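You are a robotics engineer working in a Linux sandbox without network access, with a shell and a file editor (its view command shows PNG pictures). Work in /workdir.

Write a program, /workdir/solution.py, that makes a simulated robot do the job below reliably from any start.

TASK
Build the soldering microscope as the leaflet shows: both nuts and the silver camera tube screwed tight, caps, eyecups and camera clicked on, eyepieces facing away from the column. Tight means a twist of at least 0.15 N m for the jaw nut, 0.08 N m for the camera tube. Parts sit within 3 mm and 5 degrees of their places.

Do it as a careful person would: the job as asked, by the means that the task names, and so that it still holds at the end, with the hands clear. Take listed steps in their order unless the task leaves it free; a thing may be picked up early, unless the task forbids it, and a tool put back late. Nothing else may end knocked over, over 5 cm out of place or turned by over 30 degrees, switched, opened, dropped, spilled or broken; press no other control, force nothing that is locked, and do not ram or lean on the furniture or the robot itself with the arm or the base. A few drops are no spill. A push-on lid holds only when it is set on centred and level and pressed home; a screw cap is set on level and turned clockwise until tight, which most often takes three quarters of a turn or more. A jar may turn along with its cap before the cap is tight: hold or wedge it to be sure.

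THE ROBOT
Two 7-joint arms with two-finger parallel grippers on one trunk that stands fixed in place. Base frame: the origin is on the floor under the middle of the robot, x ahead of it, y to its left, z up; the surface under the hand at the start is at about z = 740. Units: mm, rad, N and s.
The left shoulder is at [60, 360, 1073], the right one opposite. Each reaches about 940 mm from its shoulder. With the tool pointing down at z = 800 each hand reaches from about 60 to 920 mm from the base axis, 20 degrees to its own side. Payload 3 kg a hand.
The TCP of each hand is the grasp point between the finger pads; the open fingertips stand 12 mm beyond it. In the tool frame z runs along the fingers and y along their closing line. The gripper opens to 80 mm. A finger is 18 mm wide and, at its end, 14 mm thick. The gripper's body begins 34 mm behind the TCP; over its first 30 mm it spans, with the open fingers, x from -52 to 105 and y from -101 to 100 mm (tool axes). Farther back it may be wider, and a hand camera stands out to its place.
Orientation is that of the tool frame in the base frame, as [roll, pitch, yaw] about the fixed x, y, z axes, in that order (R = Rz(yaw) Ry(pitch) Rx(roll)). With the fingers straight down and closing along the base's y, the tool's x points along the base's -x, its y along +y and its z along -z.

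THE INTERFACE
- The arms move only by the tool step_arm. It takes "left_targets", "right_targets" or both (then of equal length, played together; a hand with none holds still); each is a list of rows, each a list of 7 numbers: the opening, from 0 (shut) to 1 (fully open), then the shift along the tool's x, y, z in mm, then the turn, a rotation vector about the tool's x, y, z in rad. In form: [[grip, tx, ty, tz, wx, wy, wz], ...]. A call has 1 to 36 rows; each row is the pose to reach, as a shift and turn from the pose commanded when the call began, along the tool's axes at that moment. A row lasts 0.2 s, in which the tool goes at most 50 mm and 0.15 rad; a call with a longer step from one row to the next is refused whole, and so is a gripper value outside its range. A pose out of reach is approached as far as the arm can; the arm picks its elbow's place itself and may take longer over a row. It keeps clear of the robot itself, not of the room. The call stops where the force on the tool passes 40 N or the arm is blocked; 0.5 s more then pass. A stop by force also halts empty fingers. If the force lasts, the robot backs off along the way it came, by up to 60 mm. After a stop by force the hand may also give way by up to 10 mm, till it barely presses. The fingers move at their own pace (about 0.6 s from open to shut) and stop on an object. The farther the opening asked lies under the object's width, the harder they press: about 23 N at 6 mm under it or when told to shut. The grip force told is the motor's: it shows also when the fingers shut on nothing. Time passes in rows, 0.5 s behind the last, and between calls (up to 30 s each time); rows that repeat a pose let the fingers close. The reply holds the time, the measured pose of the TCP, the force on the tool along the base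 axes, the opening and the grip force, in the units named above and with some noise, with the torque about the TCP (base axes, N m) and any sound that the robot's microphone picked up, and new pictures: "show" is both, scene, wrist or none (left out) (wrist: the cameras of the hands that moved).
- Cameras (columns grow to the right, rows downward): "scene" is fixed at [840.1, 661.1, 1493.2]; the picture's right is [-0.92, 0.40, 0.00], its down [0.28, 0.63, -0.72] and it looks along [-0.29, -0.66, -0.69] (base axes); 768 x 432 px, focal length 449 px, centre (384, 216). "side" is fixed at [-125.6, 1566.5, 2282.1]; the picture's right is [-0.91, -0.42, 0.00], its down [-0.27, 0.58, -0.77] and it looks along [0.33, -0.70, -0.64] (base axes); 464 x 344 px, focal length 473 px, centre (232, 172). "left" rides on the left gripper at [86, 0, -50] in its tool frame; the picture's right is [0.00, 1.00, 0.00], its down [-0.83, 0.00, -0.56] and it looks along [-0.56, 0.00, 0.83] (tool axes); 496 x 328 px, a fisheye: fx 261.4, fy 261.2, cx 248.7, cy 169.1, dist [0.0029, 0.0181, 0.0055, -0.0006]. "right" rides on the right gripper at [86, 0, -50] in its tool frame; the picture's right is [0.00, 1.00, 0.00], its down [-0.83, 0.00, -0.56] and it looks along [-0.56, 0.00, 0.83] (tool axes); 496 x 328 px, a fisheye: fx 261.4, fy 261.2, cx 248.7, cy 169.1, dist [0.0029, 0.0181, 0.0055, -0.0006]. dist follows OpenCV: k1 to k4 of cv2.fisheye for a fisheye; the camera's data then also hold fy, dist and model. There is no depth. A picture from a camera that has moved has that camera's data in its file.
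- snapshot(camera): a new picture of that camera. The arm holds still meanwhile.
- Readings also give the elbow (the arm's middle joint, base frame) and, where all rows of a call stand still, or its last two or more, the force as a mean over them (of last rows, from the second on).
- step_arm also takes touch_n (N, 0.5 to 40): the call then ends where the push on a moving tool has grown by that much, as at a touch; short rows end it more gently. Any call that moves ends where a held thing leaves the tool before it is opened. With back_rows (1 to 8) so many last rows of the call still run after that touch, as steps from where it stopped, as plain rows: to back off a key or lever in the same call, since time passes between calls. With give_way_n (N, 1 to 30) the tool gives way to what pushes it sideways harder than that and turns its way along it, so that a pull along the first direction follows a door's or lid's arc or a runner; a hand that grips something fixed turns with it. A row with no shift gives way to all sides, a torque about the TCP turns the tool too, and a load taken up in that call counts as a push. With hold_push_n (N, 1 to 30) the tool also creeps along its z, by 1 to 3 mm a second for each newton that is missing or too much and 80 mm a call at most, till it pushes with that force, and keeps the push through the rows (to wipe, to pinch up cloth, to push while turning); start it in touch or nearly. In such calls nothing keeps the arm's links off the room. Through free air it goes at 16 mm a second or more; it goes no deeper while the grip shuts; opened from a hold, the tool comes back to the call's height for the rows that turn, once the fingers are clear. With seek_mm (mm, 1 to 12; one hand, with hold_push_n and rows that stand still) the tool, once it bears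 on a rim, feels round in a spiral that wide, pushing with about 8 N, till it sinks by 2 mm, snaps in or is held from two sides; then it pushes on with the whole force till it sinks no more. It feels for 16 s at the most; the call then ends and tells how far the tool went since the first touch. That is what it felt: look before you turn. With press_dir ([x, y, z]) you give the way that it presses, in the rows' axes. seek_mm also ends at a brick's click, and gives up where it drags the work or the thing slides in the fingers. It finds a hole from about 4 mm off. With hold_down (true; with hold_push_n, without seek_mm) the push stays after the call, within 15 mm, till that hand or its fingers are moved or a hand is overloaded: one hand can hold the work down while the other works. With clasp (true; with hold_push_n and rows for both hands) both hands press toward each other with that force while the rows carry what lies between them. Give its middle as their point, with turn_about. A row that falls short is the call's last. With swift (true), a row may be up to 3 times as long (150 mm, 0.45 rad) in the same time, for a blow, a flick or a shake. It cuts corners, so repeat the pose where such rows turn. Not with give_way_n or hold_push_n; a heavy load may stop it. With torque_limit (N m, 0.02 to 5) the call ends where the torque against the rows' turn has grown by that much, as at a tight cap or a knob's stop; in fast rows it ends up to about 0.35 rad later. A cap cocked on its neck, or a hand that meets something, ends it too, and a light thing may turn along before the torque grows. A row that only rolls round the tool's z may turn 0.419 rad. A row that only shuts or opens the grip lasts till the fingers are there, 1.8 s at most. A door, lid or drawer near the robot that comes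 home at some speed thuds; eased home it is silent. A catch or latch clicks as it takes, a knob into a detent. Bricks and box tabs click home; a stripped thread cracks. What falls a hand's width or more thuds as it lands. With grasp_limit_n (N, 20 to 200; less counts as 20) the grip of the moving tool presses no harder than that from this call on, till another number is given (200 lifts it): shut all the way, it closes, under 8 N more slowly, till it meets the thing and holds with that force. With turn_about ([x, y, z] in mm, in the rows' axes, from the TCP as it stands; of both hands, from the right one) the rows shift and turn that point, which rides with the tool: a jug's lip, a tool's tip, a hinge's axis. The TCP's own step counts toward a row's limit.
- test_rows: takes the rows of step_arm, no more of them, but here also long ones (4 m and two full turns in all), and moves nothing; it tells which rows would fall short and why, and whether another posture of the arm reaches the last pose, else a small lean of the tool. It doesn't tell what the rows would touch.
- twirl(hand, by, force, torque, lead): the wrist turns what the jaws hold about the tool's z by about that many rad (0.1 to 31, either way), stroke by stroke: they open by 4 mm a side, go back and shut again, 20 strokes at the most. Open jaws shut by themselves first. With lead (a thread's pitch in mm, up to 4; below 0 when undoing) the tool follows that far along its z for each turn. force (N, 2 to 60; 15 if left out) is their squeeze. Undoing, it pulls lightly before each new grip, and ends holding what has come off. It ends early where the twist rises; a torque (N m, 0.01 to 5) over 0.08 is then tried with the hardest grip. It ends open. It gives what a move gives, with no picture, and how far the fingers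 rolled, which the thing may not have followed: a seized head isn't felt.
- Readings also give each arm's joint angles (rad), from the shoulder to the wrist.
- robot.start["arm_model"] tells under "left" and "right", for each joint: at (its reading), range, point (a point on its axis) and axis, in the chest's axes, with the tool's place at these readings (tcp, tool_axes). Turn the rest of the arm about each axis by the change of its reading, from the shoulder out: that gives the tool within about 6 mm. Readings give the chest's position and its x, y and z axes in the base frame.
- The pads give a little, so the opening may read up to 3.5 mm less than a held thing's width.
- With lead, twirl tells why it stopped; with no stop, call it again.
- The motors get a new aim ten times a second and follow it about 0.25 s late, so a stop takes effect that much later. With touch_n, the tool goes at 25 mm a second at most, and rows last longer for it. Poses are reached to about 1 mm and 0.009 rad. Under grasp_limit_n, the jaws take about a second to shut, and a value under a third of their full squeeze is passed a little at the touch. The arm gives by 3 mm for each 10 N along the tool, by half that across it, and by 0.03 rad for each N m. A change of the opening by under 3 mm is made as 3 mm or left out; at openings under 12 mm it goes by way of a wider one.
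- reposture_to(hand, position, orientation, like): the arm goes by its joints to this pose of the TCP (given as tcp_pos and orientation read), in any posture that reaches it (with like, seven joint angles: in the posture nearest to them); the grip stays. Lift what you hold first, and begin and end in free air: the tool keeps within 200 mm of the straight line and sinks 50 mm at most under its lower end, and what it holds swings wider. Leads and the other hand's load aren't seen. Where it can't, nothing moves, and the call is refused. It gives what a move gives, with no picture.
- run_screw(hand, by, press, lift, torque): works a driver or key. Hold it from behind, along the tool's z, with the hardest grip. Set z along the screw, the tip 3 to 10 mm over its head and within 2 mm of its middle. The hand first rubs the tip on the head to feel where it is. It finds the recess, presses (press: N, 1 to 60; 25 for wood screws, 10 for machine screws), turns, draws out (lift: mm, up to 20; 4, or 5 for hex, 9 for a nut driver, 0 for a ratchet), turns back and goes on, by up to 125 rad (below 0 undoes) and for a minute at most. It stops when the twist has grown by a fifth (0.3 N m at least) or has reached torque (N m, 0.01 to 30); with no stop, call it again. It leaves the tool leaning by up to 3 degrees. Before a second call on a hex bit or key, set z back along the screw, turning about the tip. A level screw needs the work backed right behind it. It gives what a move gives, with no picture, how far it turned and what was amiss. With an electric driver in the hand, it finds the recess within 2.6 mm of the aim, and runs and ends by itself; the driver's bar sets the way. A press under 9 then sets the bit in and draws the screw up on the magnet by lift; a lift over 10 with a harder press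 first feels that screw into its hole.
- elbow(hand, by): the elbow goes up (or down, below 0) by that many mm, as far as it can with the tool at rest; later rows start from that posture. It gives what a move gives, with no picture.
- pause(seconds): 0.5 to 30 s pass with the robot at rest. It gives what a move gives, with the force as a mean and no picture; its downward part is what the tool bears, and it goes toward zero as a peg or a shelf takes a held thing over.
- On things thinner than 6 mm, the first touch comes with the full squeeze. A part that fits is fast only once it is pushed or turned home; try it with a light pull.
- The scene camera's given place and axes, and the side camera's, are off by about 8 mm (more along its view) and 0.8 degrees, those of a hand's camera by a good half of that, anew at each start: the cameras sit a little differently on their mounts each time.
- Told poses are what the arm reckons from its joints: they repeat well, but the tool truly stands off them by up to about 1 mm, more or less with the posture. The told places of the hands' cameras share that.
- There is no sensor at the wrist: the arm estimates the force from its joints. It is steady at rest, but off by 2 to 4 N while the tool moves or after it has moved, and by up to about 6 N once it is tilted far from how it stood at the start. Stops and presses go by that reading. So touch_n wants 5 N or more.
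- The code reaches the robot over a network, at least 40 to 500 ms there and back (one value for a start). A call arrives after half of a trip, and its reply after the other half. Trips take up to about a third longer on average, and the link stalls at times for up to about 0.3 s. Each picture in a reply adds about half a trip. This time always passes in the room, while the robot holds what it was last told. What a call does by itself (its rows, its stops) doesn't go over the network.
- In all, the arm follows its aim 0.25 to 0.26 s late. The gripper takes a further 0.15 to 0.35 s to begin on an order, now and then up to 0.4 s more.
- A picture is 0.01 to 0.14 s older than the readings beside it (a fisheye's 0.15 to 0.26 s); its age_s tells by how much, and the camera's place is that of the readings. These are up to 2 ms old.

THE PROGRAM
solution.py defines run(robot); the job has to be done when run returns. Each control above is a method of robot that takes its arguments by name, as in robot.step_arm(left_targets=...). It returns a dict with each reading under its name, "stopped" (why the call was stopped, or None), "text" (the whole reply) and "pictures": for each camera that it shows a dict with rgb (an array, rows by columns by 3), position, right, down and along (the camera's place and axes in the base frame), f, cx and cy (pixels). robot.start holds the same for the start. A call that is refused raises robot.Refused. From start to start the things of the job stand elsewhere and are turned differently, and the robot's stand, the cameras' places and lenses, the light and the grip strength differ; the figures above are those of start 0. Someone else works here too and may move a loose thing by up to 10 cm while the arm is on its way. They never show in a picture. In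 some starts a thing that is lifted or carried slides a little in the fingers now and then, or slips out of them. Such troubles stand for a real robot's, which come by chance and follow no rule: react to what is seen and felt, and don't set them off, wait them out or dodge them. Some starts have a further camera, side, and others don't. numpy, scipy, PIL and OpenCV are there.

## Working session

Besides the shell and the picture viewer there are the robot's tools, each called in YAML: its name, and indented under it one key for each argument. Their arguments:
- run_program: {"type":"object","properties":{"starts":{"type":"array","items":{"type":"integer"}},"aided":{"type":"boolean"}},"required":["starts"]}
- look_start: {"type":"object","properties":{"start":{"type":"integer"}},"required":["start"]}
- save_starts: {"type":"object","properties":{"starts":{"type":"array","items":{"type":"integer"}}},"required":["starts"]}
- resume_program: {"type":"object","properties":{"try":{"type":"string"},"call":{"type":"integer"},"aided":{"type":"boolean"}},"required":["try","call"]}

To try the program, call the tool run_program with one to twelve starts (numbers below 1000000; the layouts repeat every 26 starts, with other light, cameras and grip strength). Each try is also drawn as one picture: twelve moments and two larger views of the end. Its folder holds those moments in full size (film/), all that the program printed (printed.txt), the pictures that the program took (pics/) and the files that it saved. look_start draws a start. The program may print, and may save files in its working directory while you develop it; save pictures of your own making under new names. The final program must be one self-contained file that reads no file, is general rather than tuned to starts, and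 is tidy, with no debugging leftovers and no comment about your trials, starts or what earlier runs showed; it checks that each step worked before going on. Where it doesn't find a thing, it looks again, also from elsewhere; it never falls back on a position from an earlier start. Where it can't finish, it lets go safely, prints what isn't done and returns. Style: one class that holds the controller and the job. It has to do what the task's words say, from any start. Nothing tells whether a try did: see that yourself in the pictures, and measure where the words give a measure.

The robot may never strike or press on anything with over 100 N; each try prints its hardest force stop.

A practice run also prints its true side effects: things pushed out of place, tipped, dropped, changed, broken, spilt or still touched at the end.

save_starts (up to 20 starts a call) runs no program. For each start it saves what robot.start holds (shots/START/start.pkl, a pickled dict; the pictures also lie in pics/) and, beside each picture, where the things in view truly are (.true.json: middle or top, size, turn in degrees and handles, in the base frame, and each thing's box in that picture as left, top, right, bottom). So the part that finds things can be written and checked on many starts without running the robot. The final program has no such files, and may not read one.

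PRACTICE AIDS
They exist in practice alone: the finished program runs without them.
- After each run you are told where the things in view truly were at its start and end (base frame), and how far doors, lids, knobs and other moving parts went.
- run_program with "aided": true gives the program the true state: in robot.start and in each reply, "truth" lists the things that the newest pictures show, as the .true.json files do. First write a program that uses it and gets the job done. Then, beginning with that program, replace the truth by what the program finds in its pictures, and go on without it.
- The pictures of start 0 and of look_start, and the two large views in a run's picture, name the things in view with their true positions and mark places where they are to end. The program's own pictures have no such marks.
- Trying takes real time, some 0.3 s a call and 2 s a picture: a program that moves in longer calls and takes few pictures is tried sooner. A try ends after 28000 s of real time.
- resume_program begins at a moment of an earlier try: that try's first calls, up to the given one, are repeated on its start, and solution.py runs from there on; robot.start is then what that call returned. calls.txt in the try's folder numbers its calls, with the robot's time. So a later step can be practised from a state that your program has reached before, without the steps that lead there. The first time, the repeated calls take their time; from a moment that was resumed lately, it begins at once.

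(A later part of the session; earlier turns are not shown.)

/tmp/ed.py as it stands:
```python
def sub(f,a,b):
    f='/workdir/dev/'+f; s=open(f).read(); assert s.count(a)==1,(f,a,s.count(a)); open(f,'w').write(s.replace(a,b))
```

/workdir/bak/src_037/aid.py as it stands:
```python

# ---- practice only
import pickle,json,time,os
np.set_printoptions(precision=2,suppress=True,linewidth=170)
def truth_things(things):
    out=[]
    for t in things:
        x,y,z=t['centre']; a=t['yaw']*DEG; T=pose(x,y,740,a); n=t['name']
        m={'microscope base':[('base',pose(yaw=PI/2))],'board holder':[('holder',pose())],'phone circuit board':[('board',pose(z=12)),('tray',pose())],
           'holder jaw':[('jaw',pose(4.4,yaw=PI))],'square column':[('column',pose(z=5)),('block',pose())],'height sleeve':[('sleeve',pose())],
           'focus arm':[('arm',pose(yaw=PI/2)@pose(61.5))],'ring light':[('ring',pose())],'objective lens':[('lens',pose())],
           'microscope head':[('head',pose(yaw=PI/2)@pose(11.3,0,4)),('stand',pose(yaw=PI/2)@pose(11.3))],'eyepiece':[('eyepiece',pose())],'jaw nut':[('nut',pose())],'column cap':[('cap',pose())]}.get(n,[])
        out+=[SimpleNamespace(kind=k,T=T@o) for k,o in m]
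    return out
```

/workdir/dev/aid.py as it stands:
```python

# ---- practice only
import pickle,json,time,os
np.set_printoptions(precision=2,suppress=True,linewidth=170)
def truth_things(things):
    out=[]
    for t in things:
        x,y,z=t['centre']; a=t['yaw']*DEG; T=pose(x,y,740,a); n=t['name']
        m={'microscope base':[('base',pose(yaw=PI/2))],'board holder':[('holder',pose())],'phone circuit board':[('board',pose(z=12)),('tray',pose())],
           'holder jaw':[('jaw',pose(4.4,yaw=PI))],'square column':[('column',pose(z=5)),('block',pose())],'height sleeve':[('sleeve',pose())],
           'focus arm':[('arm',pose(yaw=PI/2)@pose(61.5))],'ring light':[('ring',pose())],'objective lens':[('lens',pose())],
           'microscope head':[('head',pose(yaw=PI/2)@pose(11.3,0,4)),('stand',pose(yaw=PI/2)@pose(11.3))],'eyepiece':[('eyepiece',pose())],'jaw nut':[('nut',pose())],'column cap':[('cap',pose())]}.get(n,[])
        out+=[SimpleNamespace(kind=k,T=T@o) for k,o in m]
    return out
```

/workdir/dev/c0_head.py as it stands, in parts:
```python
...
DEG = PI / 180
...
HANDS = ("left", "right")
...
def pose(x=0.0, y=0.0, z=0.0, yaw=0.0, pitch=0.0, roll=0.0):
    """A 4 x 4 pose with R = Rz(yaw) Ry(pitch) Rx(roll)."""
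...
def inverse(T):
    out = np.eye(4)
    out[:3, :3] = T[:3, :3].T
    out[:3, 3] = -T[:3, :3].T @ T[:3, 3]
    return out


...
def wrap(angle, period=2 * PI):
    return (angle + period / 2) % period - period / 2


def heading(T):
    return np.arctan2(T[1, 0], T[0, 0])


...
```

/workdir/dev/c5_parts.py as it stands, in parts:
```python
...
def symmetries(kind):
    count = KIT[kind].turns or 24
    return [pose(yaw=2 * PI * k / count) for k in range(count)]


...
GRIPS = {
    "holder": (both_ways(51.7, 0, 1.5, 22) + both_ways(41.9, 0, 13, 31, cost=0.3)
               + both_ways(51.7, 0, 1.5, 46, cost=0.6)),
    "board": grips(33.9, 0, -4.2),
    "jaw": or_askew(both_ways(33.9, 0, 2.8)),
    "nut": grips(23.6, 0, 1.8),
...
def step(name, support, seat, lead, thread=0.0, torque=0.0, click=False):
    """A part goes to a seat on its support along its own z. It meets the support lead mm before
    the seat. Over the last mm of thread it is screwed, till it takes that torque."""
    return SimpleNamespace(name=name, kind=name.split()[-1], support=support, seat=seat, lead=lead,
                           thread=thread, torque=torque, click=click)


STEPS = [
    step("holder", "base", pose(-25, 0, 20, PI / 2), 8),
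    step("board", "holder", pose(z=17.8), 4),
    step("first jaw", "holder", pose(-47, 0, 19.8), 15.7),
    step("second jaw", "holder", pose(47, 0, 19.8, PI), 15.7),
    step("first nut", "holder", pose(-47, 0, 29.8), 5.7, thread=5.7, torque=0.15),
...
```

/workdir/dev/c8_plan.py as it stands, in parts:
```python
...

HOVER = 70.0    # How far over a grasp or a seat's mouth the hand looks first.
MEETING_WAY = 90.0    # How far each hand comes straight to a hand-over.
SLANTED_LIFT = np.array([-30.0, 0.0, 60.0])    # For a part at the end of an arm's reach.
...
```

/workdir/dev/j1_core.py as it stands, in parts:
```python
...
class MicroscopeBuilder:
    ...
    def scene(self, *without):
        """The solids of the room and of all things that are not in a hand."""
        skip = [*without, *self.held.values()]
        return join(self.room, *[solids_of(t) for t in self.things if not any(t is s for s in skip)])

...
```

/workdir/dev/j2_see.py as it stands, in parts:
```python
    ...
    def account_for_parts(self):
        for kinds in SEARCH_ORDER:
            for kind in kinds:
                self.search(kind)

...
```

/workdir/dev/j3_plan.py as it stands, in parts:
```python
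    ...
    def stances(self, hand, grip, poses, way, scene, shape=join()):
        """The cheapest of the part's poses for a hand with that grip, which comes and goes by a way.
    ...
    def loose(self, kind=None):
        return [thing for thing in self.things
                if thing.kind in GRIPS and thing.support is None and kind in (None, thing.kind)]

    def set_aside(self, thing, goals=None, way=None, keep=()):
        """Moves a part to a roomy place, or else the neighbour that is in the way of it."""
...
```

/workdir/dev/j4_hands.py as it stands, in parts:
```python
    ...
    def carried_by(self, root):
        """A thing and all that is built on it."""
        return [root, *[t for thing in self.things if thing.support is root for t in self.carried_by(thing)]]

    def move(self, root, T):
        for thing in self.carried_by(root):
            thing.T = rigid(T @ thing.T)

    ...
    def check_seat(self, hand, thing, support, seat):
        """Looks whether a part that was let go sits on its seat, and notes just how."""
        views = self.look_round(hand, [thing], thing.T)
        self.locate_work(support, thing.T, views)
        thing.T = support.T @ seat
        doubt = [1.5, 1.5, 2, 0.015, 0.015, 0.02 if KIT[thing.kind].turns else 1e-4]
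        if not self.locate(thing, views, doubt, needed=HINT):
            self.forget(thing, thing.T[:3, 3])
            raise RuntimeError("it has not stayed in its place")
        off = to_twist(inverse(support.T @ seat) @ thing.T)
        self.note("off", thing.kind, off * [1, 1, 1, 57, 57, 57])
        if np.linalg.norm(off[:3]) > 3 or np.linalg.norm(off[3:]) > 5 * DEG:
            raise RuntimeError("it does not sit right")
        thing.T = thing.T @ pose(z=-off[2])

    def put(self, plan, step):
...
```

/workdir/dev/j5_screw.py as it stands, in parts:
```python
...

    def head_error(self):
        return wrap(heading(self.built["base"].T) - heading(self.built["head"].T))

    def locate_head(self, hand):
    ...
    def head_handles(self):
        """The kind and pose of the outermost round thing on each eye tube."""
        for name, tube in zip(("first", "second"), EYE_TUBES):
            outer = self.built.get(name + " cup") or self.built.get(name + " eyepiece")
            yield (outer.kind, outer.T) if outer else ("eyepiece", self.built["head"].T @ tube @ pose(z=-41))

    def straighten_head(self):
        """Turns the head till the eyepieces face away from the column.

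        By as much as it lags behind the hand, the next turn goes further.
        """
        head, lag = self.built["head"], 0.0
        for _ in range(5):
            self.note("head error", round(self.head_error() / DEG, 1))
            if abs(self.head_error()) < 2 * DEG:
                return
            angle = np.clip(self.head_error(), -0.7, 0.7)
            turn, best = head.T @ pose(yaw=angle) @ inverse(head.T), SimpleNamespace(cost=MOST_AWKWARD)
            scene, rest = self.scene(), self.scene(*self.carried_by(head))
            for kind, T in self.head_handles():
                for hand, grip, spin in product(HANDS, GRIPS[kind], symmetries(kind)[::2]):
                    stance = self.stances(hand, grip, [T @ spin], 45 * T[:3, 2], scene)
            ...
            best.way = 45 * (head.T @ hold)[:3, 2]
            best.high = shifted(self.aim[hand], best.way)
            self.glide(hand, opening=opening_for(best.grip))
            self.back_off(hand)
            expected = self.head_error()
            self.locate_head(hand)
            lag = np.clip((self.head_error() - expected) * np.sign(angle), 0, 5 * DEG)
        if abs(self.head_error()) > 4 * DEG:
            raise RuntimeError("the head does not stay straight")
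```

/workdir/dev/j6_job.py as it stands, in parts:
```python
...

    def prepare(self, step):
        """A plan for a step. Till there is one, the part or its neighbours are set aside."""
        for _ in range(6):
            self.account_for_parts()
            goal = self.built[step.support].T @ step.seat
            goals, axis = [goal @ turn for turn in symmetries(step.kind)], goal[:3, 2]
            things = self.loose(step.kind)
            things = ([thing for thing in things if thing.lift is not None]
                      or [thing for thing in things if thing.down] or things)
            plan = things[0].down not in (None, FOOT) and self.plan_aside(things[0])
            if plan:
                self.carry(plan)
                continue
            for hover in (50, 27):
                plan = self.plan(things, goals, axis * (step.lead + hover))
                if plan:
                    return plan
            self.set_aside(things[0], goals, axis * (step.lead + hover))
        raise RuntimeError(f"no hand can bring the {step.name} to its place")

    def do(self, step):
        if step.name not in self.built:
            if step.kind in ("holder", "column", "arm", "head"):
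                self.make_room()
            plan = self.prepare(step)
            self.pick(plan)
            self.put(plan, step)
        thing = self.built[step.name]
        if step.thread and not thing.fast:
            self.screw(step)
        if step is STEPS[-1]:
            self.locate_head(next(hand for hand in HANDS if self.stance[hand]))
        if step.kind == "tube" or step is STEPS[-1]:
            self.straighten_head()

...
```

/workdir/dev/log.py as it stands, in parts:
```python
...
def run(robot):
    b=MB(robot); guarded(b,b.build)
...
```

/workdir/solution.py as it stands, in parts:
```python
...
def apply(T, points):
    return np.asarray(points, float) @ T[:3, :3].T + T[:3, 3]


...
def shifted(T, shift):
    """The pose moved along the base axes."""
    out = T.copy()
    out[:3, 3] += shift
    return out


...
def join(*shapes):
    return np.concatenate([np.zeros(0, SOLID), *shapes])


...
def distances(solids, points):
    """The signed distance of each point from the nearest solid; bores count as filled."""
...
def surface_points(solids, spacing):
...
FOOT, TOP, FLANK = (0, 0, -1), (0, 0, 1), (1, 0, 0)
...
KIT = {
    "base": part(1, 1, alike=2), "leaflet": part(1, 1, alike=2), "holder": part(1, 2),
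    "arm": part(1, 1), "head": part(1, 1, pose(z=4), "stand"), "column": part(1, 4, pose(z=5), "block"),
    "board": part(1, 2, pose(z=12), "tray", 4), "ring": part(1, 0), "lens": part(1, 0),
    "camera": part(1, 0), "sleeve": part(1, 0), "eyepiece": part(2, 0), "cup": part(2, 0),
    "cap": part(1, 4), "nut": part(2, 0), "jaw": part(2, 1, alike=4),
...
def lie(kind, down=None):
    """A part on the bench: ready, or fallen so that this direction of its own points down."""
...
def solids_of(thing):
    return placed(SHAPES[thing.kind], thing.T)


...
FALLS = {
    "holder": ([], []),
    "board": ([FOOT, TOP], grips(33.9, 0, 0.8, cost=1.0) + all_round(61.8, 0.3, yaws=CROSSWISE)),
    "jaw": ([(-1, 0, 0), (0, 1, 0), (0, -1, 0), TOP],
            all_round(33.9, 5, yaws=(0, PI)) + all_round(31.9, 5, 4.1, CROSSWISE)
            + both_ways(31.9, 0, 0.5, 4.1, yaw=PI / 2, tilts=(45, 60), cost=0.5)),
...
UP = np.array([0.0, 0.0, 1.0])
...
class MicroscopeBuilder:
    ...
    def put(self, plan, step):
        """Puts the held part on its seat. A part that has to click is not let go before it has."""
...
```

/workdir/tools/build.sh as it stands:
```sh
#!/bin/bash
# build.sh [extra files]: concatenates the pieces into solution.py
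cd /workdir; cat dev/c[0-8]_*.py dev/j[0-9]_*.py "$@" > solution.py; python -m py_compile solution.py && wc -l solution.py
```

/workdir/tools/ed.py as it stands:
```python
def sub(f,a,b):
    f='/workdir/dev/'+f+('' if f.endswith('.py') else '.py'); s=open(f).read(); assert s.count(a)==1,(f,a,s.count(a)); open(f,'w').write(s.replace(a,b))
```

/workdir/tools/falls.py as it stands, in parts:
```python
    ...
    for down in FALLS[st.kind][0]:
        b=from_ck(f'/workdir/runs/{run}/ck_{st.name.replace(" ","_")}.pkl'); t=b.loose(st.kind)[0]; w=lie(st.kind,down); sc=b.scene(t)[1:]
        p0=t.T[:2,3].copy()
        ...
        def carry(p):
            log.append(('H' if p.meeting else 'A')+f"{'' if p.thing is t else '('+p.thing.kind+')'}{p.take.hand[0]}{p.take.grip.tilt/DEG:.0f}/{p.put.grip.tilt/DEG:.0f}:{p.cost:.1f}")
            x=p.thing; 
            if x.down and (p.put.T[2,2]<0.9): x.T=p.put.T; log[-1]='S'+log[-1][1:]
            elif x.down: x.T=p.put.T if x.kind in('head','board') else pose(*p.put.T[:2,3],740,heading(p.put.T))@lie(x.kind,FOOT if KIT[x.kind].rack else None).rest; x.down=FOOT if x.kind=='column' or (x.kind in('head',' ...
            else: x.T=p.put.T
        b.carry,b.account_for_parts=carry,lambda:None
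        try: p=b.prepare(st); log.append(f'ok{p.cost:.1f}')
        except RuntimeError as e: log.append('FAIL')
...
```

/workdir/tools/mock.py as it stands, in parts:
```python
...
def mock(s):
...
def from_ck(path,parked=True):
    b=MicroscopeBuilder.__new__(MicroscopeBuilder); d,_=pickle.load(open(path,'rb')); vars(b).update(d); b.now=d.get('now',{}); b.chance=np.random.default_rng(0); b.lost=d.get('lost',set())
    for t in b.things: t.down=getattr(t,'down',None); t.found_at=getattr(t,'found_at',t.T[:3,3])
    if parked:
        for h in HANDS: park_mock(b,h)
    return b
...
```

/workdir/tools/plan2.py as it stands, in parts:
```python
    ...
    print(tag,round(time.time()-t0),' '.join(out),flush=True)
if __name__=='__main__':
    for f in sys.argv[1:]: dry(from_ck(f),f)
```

```bash
cd /workdir; cat dev/log.py; cat tools/ins.py; cat tools/tr.sh
```

```text
# ---- practice only: logging and checkpoints
import traceback,sys
REC=[]; TR=[]; NC=[0]; VERB=[False]; MB=MicroscopeBuilder; BRIEF=[]
def _t(line): open('trace.txt','a').write(line+'\n')
def _note(self,*a):
    line=' '.join(str(x) for x in a); _t('* '+line)
    if a[0] in('TROUBLE','ASIDE','SEARCH','SCREWED') or VERB[0]: BRIEF.append(f'#{NC[0]} '+line)
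MB.note=_note
_call=MB.call
def _c(self,control,**o):
    try: r=_call(self,control,**o)
    finally: NC[0]+=1
    if 'truth' in r and r['pictures']: TR.append((NC[0],r['truth'],[(t.kind,t.T.copy(),next((h for h in HANDS if self.held[h] is t),None),getattr(t,'in_hand',None)) for t in self.things],{h:self.tool(h) for h in HANDS}))
    h=o.get('hand') or ('left' if 'left_targets' in o else 'right')
    if control!='snapshot':
        t=r['text']; extra=' | '.join(l for l in t.split('\n') if not l.startswith(('left_','right_','left joints','right joints','clock','chest','Picture','picture')) and l.strip())
        _t(f"  #{NC[0]} {control[:5]} {h[0]} {[k for k in o if k not in('hand','left_targets','right_targets','position','orientation','like')]} p={np.array(r[h+'_tcp_pos'])} F={np.array(r[h+'_wrist_force'])} Tz={r[h+'_ft_torque'][2]} w={r[h+'_grip_width']} g={r[h+'_finger_force']} t={r['clock']} {extra.replace('; the commanded pose now lies on the row'+chr(39)+'s line, as far along as the tool got','').replace('the force on the tool changed by as much as was asked','touch')[:400]}")
        if 'heard' in extra and 'snap' not in extra: BRIEF.append(f'#{NC[0]} '+extra[extra.index('heard'):][:30])
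    return r
MB.call=_c
_look=MB.look
def _l(self,hand,goal=None):
    v=_look(self,hand,goal); v.n=NC[0]; v.key=float(v.image[::37,::41].sum()); return v
MB.look=_l
_fit=fit
def fit(shape,T,doubt,views,scene,axes=None):
    it=_fit(shape,T,doubt,views,scene,axes); f=sys._getframe(1); loc=f.f_locals
    while f.f_code.co_name in('sight','sight_head','<genexpr>','locate','trial'): f=f.f_back
    who=f.f_code.co_name
    if who not in('candidates','lost_candidates','leaning_fit') and not (who=='gauge' and doubt[0]==3 and it.support<0.4):
        kind=[k for k in SHAPES if SHAPES[k] is shape]; kind=kind[0] if kind else '+'.join(t.kind for t in loc.get('things',[]))
        REC.append(dict(who=who,kind=kind,shape=shape,T0=T,T=it.T,doubt=doubt,axes=axes,scene=scene,support=it.support,call=NC[0],views=[{k:x for k,x in vars(v).items() if k not in('image','layers')} for v in views]))
        _t(f"  [{len(REC)-1}] {who} {kind} sup {it.support:.2f} seen {it.seen:.0f} move {it.move*[1,1,1,57,57,57]} err {it.error[:3]}")
    return it
def _wrap(name,before=None,after=None):
    old=getattr(MB,name)
    def new(self,*a,**k):
        if before: before(self,*a,**k)
        r=old(self,*a,**k)
        return after(self,r,*a,**k) if after else r
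    setattr(MB,name,new)
def _cands(self,r,kind,*a):
    r=list(r)
    if kind not in self.lost or len(a)==3: _t(f'  cand {kind} '+' '.join(f'{i.T[0,3]:.0f},{i.T[1,3]:.0f},{i.T[2,3]-740:.0f}{"d"+str(i.down) if i.down else ""}:{i.support:.2f}/{i.seen:.0f}'.replace(', ',',') for i in sorted(r,key=lambda i:-i.rank)[:5]))
    return r
_wrap('candidates',after=_cands); _wrap('lost_candidates',after=_cands)
_wrap('pick',lambda b,p:b.note('pick',p.thing.kind,p.thing.T[:3,3],p.take.hand,round(p.take.grip.tilt/DEG),p.take.grip.T[:3,3],p.take.grip.skew,round(p.take.cost,1),round(p.put.cost,1)))
_wrap('set_down',lambda b,s:b.note('ASIDE',b.held[s.hand].kind,s.T[:2,3].round()))
_wrap('look_about',lambda b,p:b.note('SEARCH',[k for k in KIT if b.missing(k)],p[:2].round()))
_wrap('persist',lambda b,f,*a:save(b,a[0].name if a else f.__name__))
def _short(self,r,hand,step,seat,stray):
    self.note('inserted',r,to_twist(inverse(self.built[step.support].T@seat)@self.tool(hand)@self.held[hand].in_hand)*[1,1,1,57,57,57],self.sounds)
    if not r: BRIEF.append(f'#{NC[0]} not in: {step.name}')
    return r
_wrap('insert',after=_short)
_gauge=MB.gauge
def _g(self,hand,views):
    t=self.held[hand]; a=t.in_hand.copy(); r=_gauge(self,hand,views); d=to_twist(t.in_hand@inverse(a))
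    if np.linalg.norm(d[:3])>1 or np.linalg.norm(d[3:])>0.03: _t(f'* slid {t.kind} {(d*[1,1,1,57,57,57]).round(1)[[0,2,4]]}')
    if np.linalg.norm(d[:3])>5 or np.linalg.norm(d[3:])>0.1: BRIEF.append(f'#{NC[0]} slid {t.kind} {(d*[1,1,1,57,57,57]).round(0).astype(int)[[0,2,4]]}')
    return r
MB.gauge=_g
def save(b,name):
    pickle.dump(({k:v for k,v in vars(b).items() if k not in('robot',)}|{'now':{k:v for k,v in b.now.items() if k not in('pictures','truth')}},NC[0]),open(f'ck_{name.replace(" ","_")}.pkl','wb')); _t(f"== before {name} call {NC[0]} clock {b.now['clock']} cpu {time.process_time():.0f}")
def load(robot,path):
    b=MB.__new__(MB); d,NC[0]=pickle.load(open(path,'rb')); vars(b).update(d); b.robot=robot; b.now=d.get('now',{})|dict(robot.start); b.sounds=[]
    b.lost=d.get('lost',set())
    for t in b.things: t.down=getattr(t,'down',None); t.found_at=getattr(t,'found_at',t.T[:3,3])
    return b
def finish(b):
    save(b,'end'); pickle.dump(REC,open('rec.pkl','wb')); pickle.dump(TR,open('truth.pkl','wb')); open('brief.txt','w').write('; '.join(BRIEF)); print('; '.join(BRIEF)[-500:]); print('calls',NC[0],'clock',b.now['clock'],'cpu',round(time.process_time()))
def guarded(b,f):
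    try: f()
    except Exception: traceback.print_exc(file=sys.stdout)
    finish(b)
def run(robot):
    b=MB(robot); guarded(b,b.build)
def resume(robot,run,name,last=None):
    import glob
    b=load(robot,glob.glob(f'/workdir/runs/{run}_*')[0]+f'/ck_{name.replace(" ","_")}.pkl'); names=[s.name for s in STEPS]
    def go():
        for st in STEPS[names.index(name) if name in names else 0:names.index(last)+1 if last else None]: b.persist(b.do,st)
    guarded(b,go)
import glob,re,sys
kind=sys.argv[1]
for n in sys.argv[2:]:
  for f in sorted(glob.glob(f'/workdir/runs/{n}*/trace.txt')):
    on=False; out=[]
    for l in open(f):
        if l.startswith('* pick'):
            on=l.split()[2]==kind
            if on: out.append('\n   PICK '+' '.join(l.split(']')[1].split()[:2])); G=[]
            continue
        if l.startswith('== before'): on=False
        if not on: continue
        m=re.match(r'\s+\[\d+\] (\w+) (\S+) sup ([\d.]+) seen (\d+) move \[(.*?)\]',l)
        if m:
            v=[float(x) for x in m[5].split()]
            if m[1]=='gauge': G.append((float(m[3]),v)); continue
            if m[1]=='insert': out.append(f'T{m[3][1:]}')
        if G:
            b=G[0]
            for g in G[1:3]:
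                if g[0]>.25 and g[0]>1.15*b[0]: b=g
            w=G[1][1]
            out.append(f'g{b[0]:.2f}'.replace('0.','.')+(f'[{b[1][0]:.1f},{b[1][1]:.1f},{b[1][2]:.1f},{b[1][4]:.0f}]' if b is not G[0] else f'(y{b[1][1]:.1f};{w[0]:.1f},{w[2]:.1f})')); G=[]
        if 'seek_mm' in l: out.append('SEEK')
        if l.startswith('* inserted'): v=[float(x) for x in l.split('[')[1].split(']')[0].split()]; out.append(f"{'IN' if 'True' in l else 'NOT'}{v[0]:.1f},{v[1]:.1f},{v[2]:.1f}{'!' if 'snap' in l else ''}\n       ")
        if l.startswith('* TROUBLE'): out.append('TROUBLE '+l[10:40].strip())
    print(f.split('/')[3],re.sub(r'\n +\n','\n',' '.join(out)).rstrip())
#!/bin/bash
# tr.sh run from to : trace between call numbers
awk -v a=$2 -v b=$3 '/^  #[0-9]+ /{n=substr($1,2)+0} n>=a&&n<=b' runs/$1/trace.txt | sed -e 's/  */ /g' -e 's/ t=[0-9.]*//' -e 's/step_ //' -e "s/\['show'\]/L/" -e 's/\[\] //' -e 's/ err \[.*//' -e 's/stops so far.*//' -e 's/the commanded pose.*//' | cut -c1-${4:-170}
```

```bash
cd /workdir; for f in runs/03[89]_*/trace.txt runs/040_*/trace.txt; do awk -v n=$(basename $(dirname $f)) '/^\* pick/{on=($3=="cup"); if(on) s=s" |"$(NF-9)$(NF-8)} /^\* inserted/{if(on){gsub(/[\[\]]/," "); s=s sprintf(" %s(%.1f,%.1f,%.1f)",$3=="True"?"IN":"no",$4,$5,$6)}} on&&/seek_mm/{s=s" seek"} END{print n,s}' $f; done; grep -n "before first cup\|before second cup" runs/040_start136/trace.txt
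```

```text
038_start117  |740.06]left seek no(-0.5,0.6,5.9) seek no(-1.9,0.6,5.7) seek no(1.4,-2.0,6.7) seek no(-0.1,-2.8,4.8) |740.37]left IN(1.9,-0.5,-0.6) |739.24]right IN(1.2,-0.6,0.5)
038_start118 
038_start119  |739.99]left IN(1.9,1.1,-0.1) |740.08]right IN(3.1,-0.5,-0.4)
039_start120  |740.28]right IN(0.2,-1.1,0.0) |739.78]right IN(0.2,-1.8,0.3)
039_start121  |739.89]left IN(2.9,-0.3,-1.0) |740.35]right IN(0.2,-1.5,-0.9)
039_start123  |739.91]right seek IN(-2.0,-0.9,0.1) |739.62]right IN(0.5,0.6,-0.1)
039_start124  |]left seek IN(-0.2,0.8,0.3) |739.85]left IN(-0.6,0.7,0.1)
039_start125 
039_start144  |739.47]right seek no(-1.9,0.5,4.7) IN(0.6,-0.0,-0.2) |739.37]right IN(1.8,1.3,-1.5)
040_start126  |740.27]right seek IN(-1.4,-1.0,-1.5) |740.47]left |740.72]left IN(-0.5,0.6,-0.3)
040_start127  |739.64]right
040_start128  |740.07]left IN(2.3,-1.2,-0.7)
040_start129  |739.65]left IN(2.2,-0.4,-0.9) |]right IN(0.9,0.1,0.0)
040_start130  |]right seek IN(1.4,-0.5,1.6) |739.82]right seek IN(1.1,1.7,-0.8)
040_start131  |739.55]left IN(1.9,-0.2,-1.0) |739.53]left IN(0.6,-0.2,0.9)
040_start132  |]right IN(0.8,-0.2,0.1) |739.43]left IN(-0.3,0.2,0.8)
040_start133  |740.39]right seek IN(-0.1,-1.2,-0.2) |739.65]right seek IN(2.2,0.7,-0.9)
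040_start134  |739.22]right |739.67]right IN(-1.2,-1.3,0.2) |739.14]right seek IN(0.9,-3.7,-0.4)
040_start135  |739.52]right seek IN(0.3,0.4,0.5) |739.55]right seek IN(2.1,-0.2,-0.9)
040_start136  |740.24]right seek no(1.5,1.4,5.6) seek no(0.2,-0.8,5.1) seek no(0.4,-0.3,5.3) seek IN(-1.8,-1.8,0.2) |740.13]right IN(0.2,-2.0,-1.0)
040_start151  |]right IN(-0.5,-2.2,0.1) |739.23]right IN(-0.7,-1.5,-0.1)
1444:== before first cup call 913 clock 2132.7 cpu 287
1600:== before second cup call 987 clock 2338.8 cpu 316
```

```bash
cd /workdir; mkdir -p bak/src_040; cp dev/*.py bak/src_040/; cat > /tmp/e.py <<'E'
exec(open('tools/ed.py').read())
sub('j5_screw','''    def head_error(self):
        return wrap(heading(self.built["base"].T) - heading(self.built["head"].T))
''','''    def head_error(self, askew):
        return wrap(heading(self.built["base"].T) + askew - heading(self.built["head"].T))
''')
sub('j5_screw','''    def straighten_head(self):
        """Turns the head till the eyepieces face away from the column.
''','''    def turn_head(self, askew=0.0):
        """Turns the head till the eyepieces face away from the column, or by an angle from that.
''')
s=open('dev/j5_screw.py').read().replace('self.head_error()','self.head_error(askew)').replace('the head does not stay straight','the head does not stay as it is turned'); open('dev/j5_screw.py','w').write(s)
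sub('j6_job','''    def prepare(self, step):
        """A plan for a step. Till there is one, the part or its neighbours are set aside."""
        for _ in range(6):
            self.account_for_parts()
            goal = self.built[step.support].T @ step.seat
            goals, axis = [goal @ turn for turn in symmetries(step.kind)], goal[:3, 2]
            things = self.loose(step.kind)
''','''    def goals(self, step, hover=LOW_HOVER):
        """The poses in which a step's part may be seated, and the way back from there."""
        goal = self.built[step.support].T @ step.seat
        return [goal @ turn for turn in symmetries(step.kind)], goal[:3, 2] * (step.lead + hover)

    def plan_step(self, step, things):
        return self.plan(things, *self.goals(step, SEAT_HOVER)) or self.plan(things, *self.goals(step))

    def easy_head_turn(self, step, things):
        """The head's angle from straight at which a part is easiest to bring to its eye tube, if any."""
        head, costs = self.built["head"], {}
        for askew in (0.0, -0.35, 0.35, -0.7, 0.7):
            turn = head.T @ pose(yaw=self.head_error(askew)) @ inverse(head.T)
            self.move(head, turn)
            plan = self.plan_step(step, things)
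            self.move(head, inverse(turn))
            if plan:
                costs[askew] = plan.cost + 2 * abs(askew)
        return min(costs, key=costs.get, default=None)

    def prepare(self, step):
        """A plan for a step. Till there is one, the head is turned or parts are set aside."""
        for _ in range(6):
            self.account_for_parts()
            things = self.loose(step.kind)
''')
sub('j6_job','''            for hover in (50, 27):
                plan = self.plan(things, goals, axis * (step.lead + hover))
                if plan:
                    return plan
            self.set_aside(things[0], goals, axis * (step.lead + hover))
''','''            plan = self.plan_step(step, things)
            if plan:
                return plan
            askew = self.easy_head_turn(step, things) if step.kind in ("eyepiece", "cup") else None
            if askew is None:
                self.set_aside(things[0], *self.goals(step))
            else:
                self.turn_head(askew)
''')
sub('j6_job','self.straighten_head()','self.turn_head()')
sub('c8_plan','''HOVER = 70.0    # How far over a grasp or a seat's mouth the hand looks first.
''','''HOVER = 70.0    # How far over a grasp the hand looks first.
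SEAT_HOVER, LOW_HOVER = 50.0, 27.0    # The same over a seat's mouth, and where there is little room.
''')
sub('j4_hands','''        thing.T = thing.T @ pose(z=-off[2])
''','''        thing.T = support.T @ seat if thing.kind == "eyepiece" else thing.T @ pose(z=-off[2])
''')
E
python /tmp/e.py; grep -n "straighten" dev/*.py tools/*.py | head; export OMP_NUM_THREADS=1 OPENBLAS_NUM_THREADS=1
cat > /tmp/a.py <<'E'
exec(open('/workdir/tools/mock.py').read())
np.set_printoptions(precision=1,suppress=True)
b=from_ck('/workdir/runs/040_start128/ck_second_cup.pkl')
st=STEPS[-1]; things=b.loose('cup'); t0=time.time()
print(b.plan_step(st,things), b.head_error(0)/DEG)
a=b.easy_head_turn(st,things); print(a,time.time()-t0, b.head_error(0)/DEG)
head=b.built['head']
def handles(askew):
    angle = np.clip(b.head_error(askew), -0.7, 0.7)
    turn = head.T @ pose(yaw=angle) @ inverse(head.T); scene, rest = b.scene(), b.scene(*b.carried_by(head)); out=[]
    for kind, T in b.head_handles():
        for hand, grip, spin in product(HANDS, GRIPS[kind], symmetries(kind)[::2]):
            s = b.stances(hand, grip, [T @ spin], 45 * T[:3, 2], scene)
            if s.cost<9: out.append((round(max(s.cost,b.stances(hand, grip, [turn @ T @ spin], 45 * turn[:3, :3] @ T[:3, 2], rest).cost),1),kind,hand,round(grip.tilt/DEG)))
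    print(sorted(out)[:4]); b.move(head,turn)
handles(a)
p=b.plan_step(st,things); print(p.cost,p.take.hand,p.take.grip.tilt/DEG)
c=things[0]; c.T=b.built[st.support].T@st.seat; c.support=b.built[st.support]; b.built[st.name]=c
handles(0)
E
python /tmp/a.py
```

```text
dev/j5_screw.py:2:    # ------------------------------------------------------------ screwing and straightening
None 1.463670786018614
-0.7 25.092117309570312 1.4636707860185885
[(np.float64(4.1), 'eyepiece', 'right', 60), (inf, 'cup', 'left', 52), (inf, 'cup', 'left', 60), (inf, 'cup', 'left', 60)]
1.6815586550056136 right 29.999999999999996
[(np.float64(1.5), 'cup', 'right', 60), (inf, 'cup', 'left', 60), (inf, 'cup', 'right', -30), (inf, 'cup', 'right', -30)]
```

```bash
cd /workdir; cat > tools/mc.py <<'E'
import sys
exec(open('/workdir/tools/mock.py').read())
RUNS=sorted(os.path.dirname(f) for f in glob.glob('/workdir/runs/039_*/ck_second_cup.pkl')+glob.glob('/workdir/runs/040_*/ck_second_cup.pkl'))
def case(seed):
    rng=np.random.default_rng(seed); run=RUNS[rng.integers(len(RUNS))]; st=STEPS[1+rng.integers(len(STEPS)-1)]
    b=from_ck(f'{run}/ck_{st.name.replace(" ","_")}.pkl'); t=b.loose(st.kind)[0]
    ways=FALLS[st.kind][0]+([] if KIT[st.kind].rack else [None]); down=ways[rng.integers(len(ways))]; w=lie(st.kind,down); sc=b.scene(t)[1:]
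    p0,p1=t.T[:2,3].copy(),b.built[st.support].T[:2,3]; u=rng.random(); mode='pick' if u<.4 else 'way' if u<.8 else 'seat'
    for k in range(400):
        p=p0+rng.normal(0,20+k/4,2) if mode=='pick' else p0+rng.random()*(p1-p0)+rng.normal(0,40,2) if mode=='way' else p1+rng.normal(0,80,2)
        t.T=pose(*p,740,rng.uniform(0,7))@w.rest
        if distances(sc,surface_points(solids_of(t),10)).min()>0.5 and b.bounds[0]+15<p[0]<860: break
        t.T=shifted(t.T,20*UP)
        if distances(sc,surface_points(solids_of(t),10)).min()>-0.7 and (abs(apply(inverse(b.built['base'].T),np.r_[p,740])[:2])<[105,70]).all(): mode+='^'; break
    t.down=down; t.lift=None
    return b,t,st,f"{seed} {run[-3:]} {st.kind} {'U' if down is None else 'F' if down==FOOT else 'T' if down==TOP else str(down).replace(' ','')} {mode} {t.T[:2,3].round().astype(int)}"
def solve(b,t,st):
    log=[]
    def carry(p):
        log.append(('H' if p.meeting else 'A')+f"{'' if p.thing is t else '('+p.thing.kind+')'}{p.take.hand[0]}{p.take.grip.tilt/DEG:.0f}/{p.put.grip.tilt/DEG:.0f}:{p.cost:.1f}")
        x=p.thing
        if x.down and (p.put.T[2,2]<0.9): x.T=p.put.T; log[-1]='S'+log[-1][1:]
        elif x.down: x.T=p.put.T if x.kind in('head','board') else pose(*p.put.T[:2,3],740,heading(p.put.T))@lie(x.kind,FOOT if KIT[x.kind].rack else None).rest; x.down=FOOT if x.kind=='column' or (x.kind in('head','board') and p.put.T[2,3]<743) else None
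        else: x.T=p.put.T
    def turn(askew=0):
        h=b.built['head']; b.move(h,h.T@pose(yaw=b.head_error(askew))@inverse(h.T)); log.append(f'turn{askew}')
    b.carry,b.account_for_parts,b.turn_head=carry,lambda:None,turn
    for other in b.loose(st.kind):
        if other is not t and t.down is None: other.kind_=other.kind; other.support=other
    for k in range(2):
        try: p=b.prepare(st); log.append(f'ok{p.cost:.1f}'); break
        except RuntimeError as e: log.append('FAIL' if k else 'again')
    return ' '.join(log)
if __name__=='__main__' and sys.argv[0].endswith('mc.py'):
    seeds=range(*map(int,sys.argv[1].split(':'))) if ':' in sys.argv[1] else map(int,sys.argv[1:])
    for seed in seeds:
        b,t,st,label=case(seed); t0=time.process_time()
        print(label,'->',solve(b,t,st),f'{time.process_time()-t0:.0f}s',flush=True)
E
export OMP_NUM_THREADS=1 OPENBLAS_NUM_THREADS=1; tools/build.sh dev/aid.py dev/log.py; python -c "import ast;ast.parse(open('solution.py').read())"; timeout 100 python tools/mc.py 0:4; mkdir -p mc; (nohup nice -n 19 python tools/mc.py 4:400 > mc/a.txt 2>&1 &)
```

```text
2504 solution.py
0 135 head (0.34,-0.92,-0.19) pick^ [ 606 -156] -> Hl-120/0:5.6 ok0.1 18s
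1 129 ring U pick [ 477 -373] -> ok1.2 4s
2 135 nut (1,0,0) seat^ [450  27] -> Ar60/60:3.9 ok1.0 8s
3 134 jaw (-1,0,0) seat^ [664 -29] -> Sl90/90:1.2 Al-45/-45:5.7 ok1.5 35s
```

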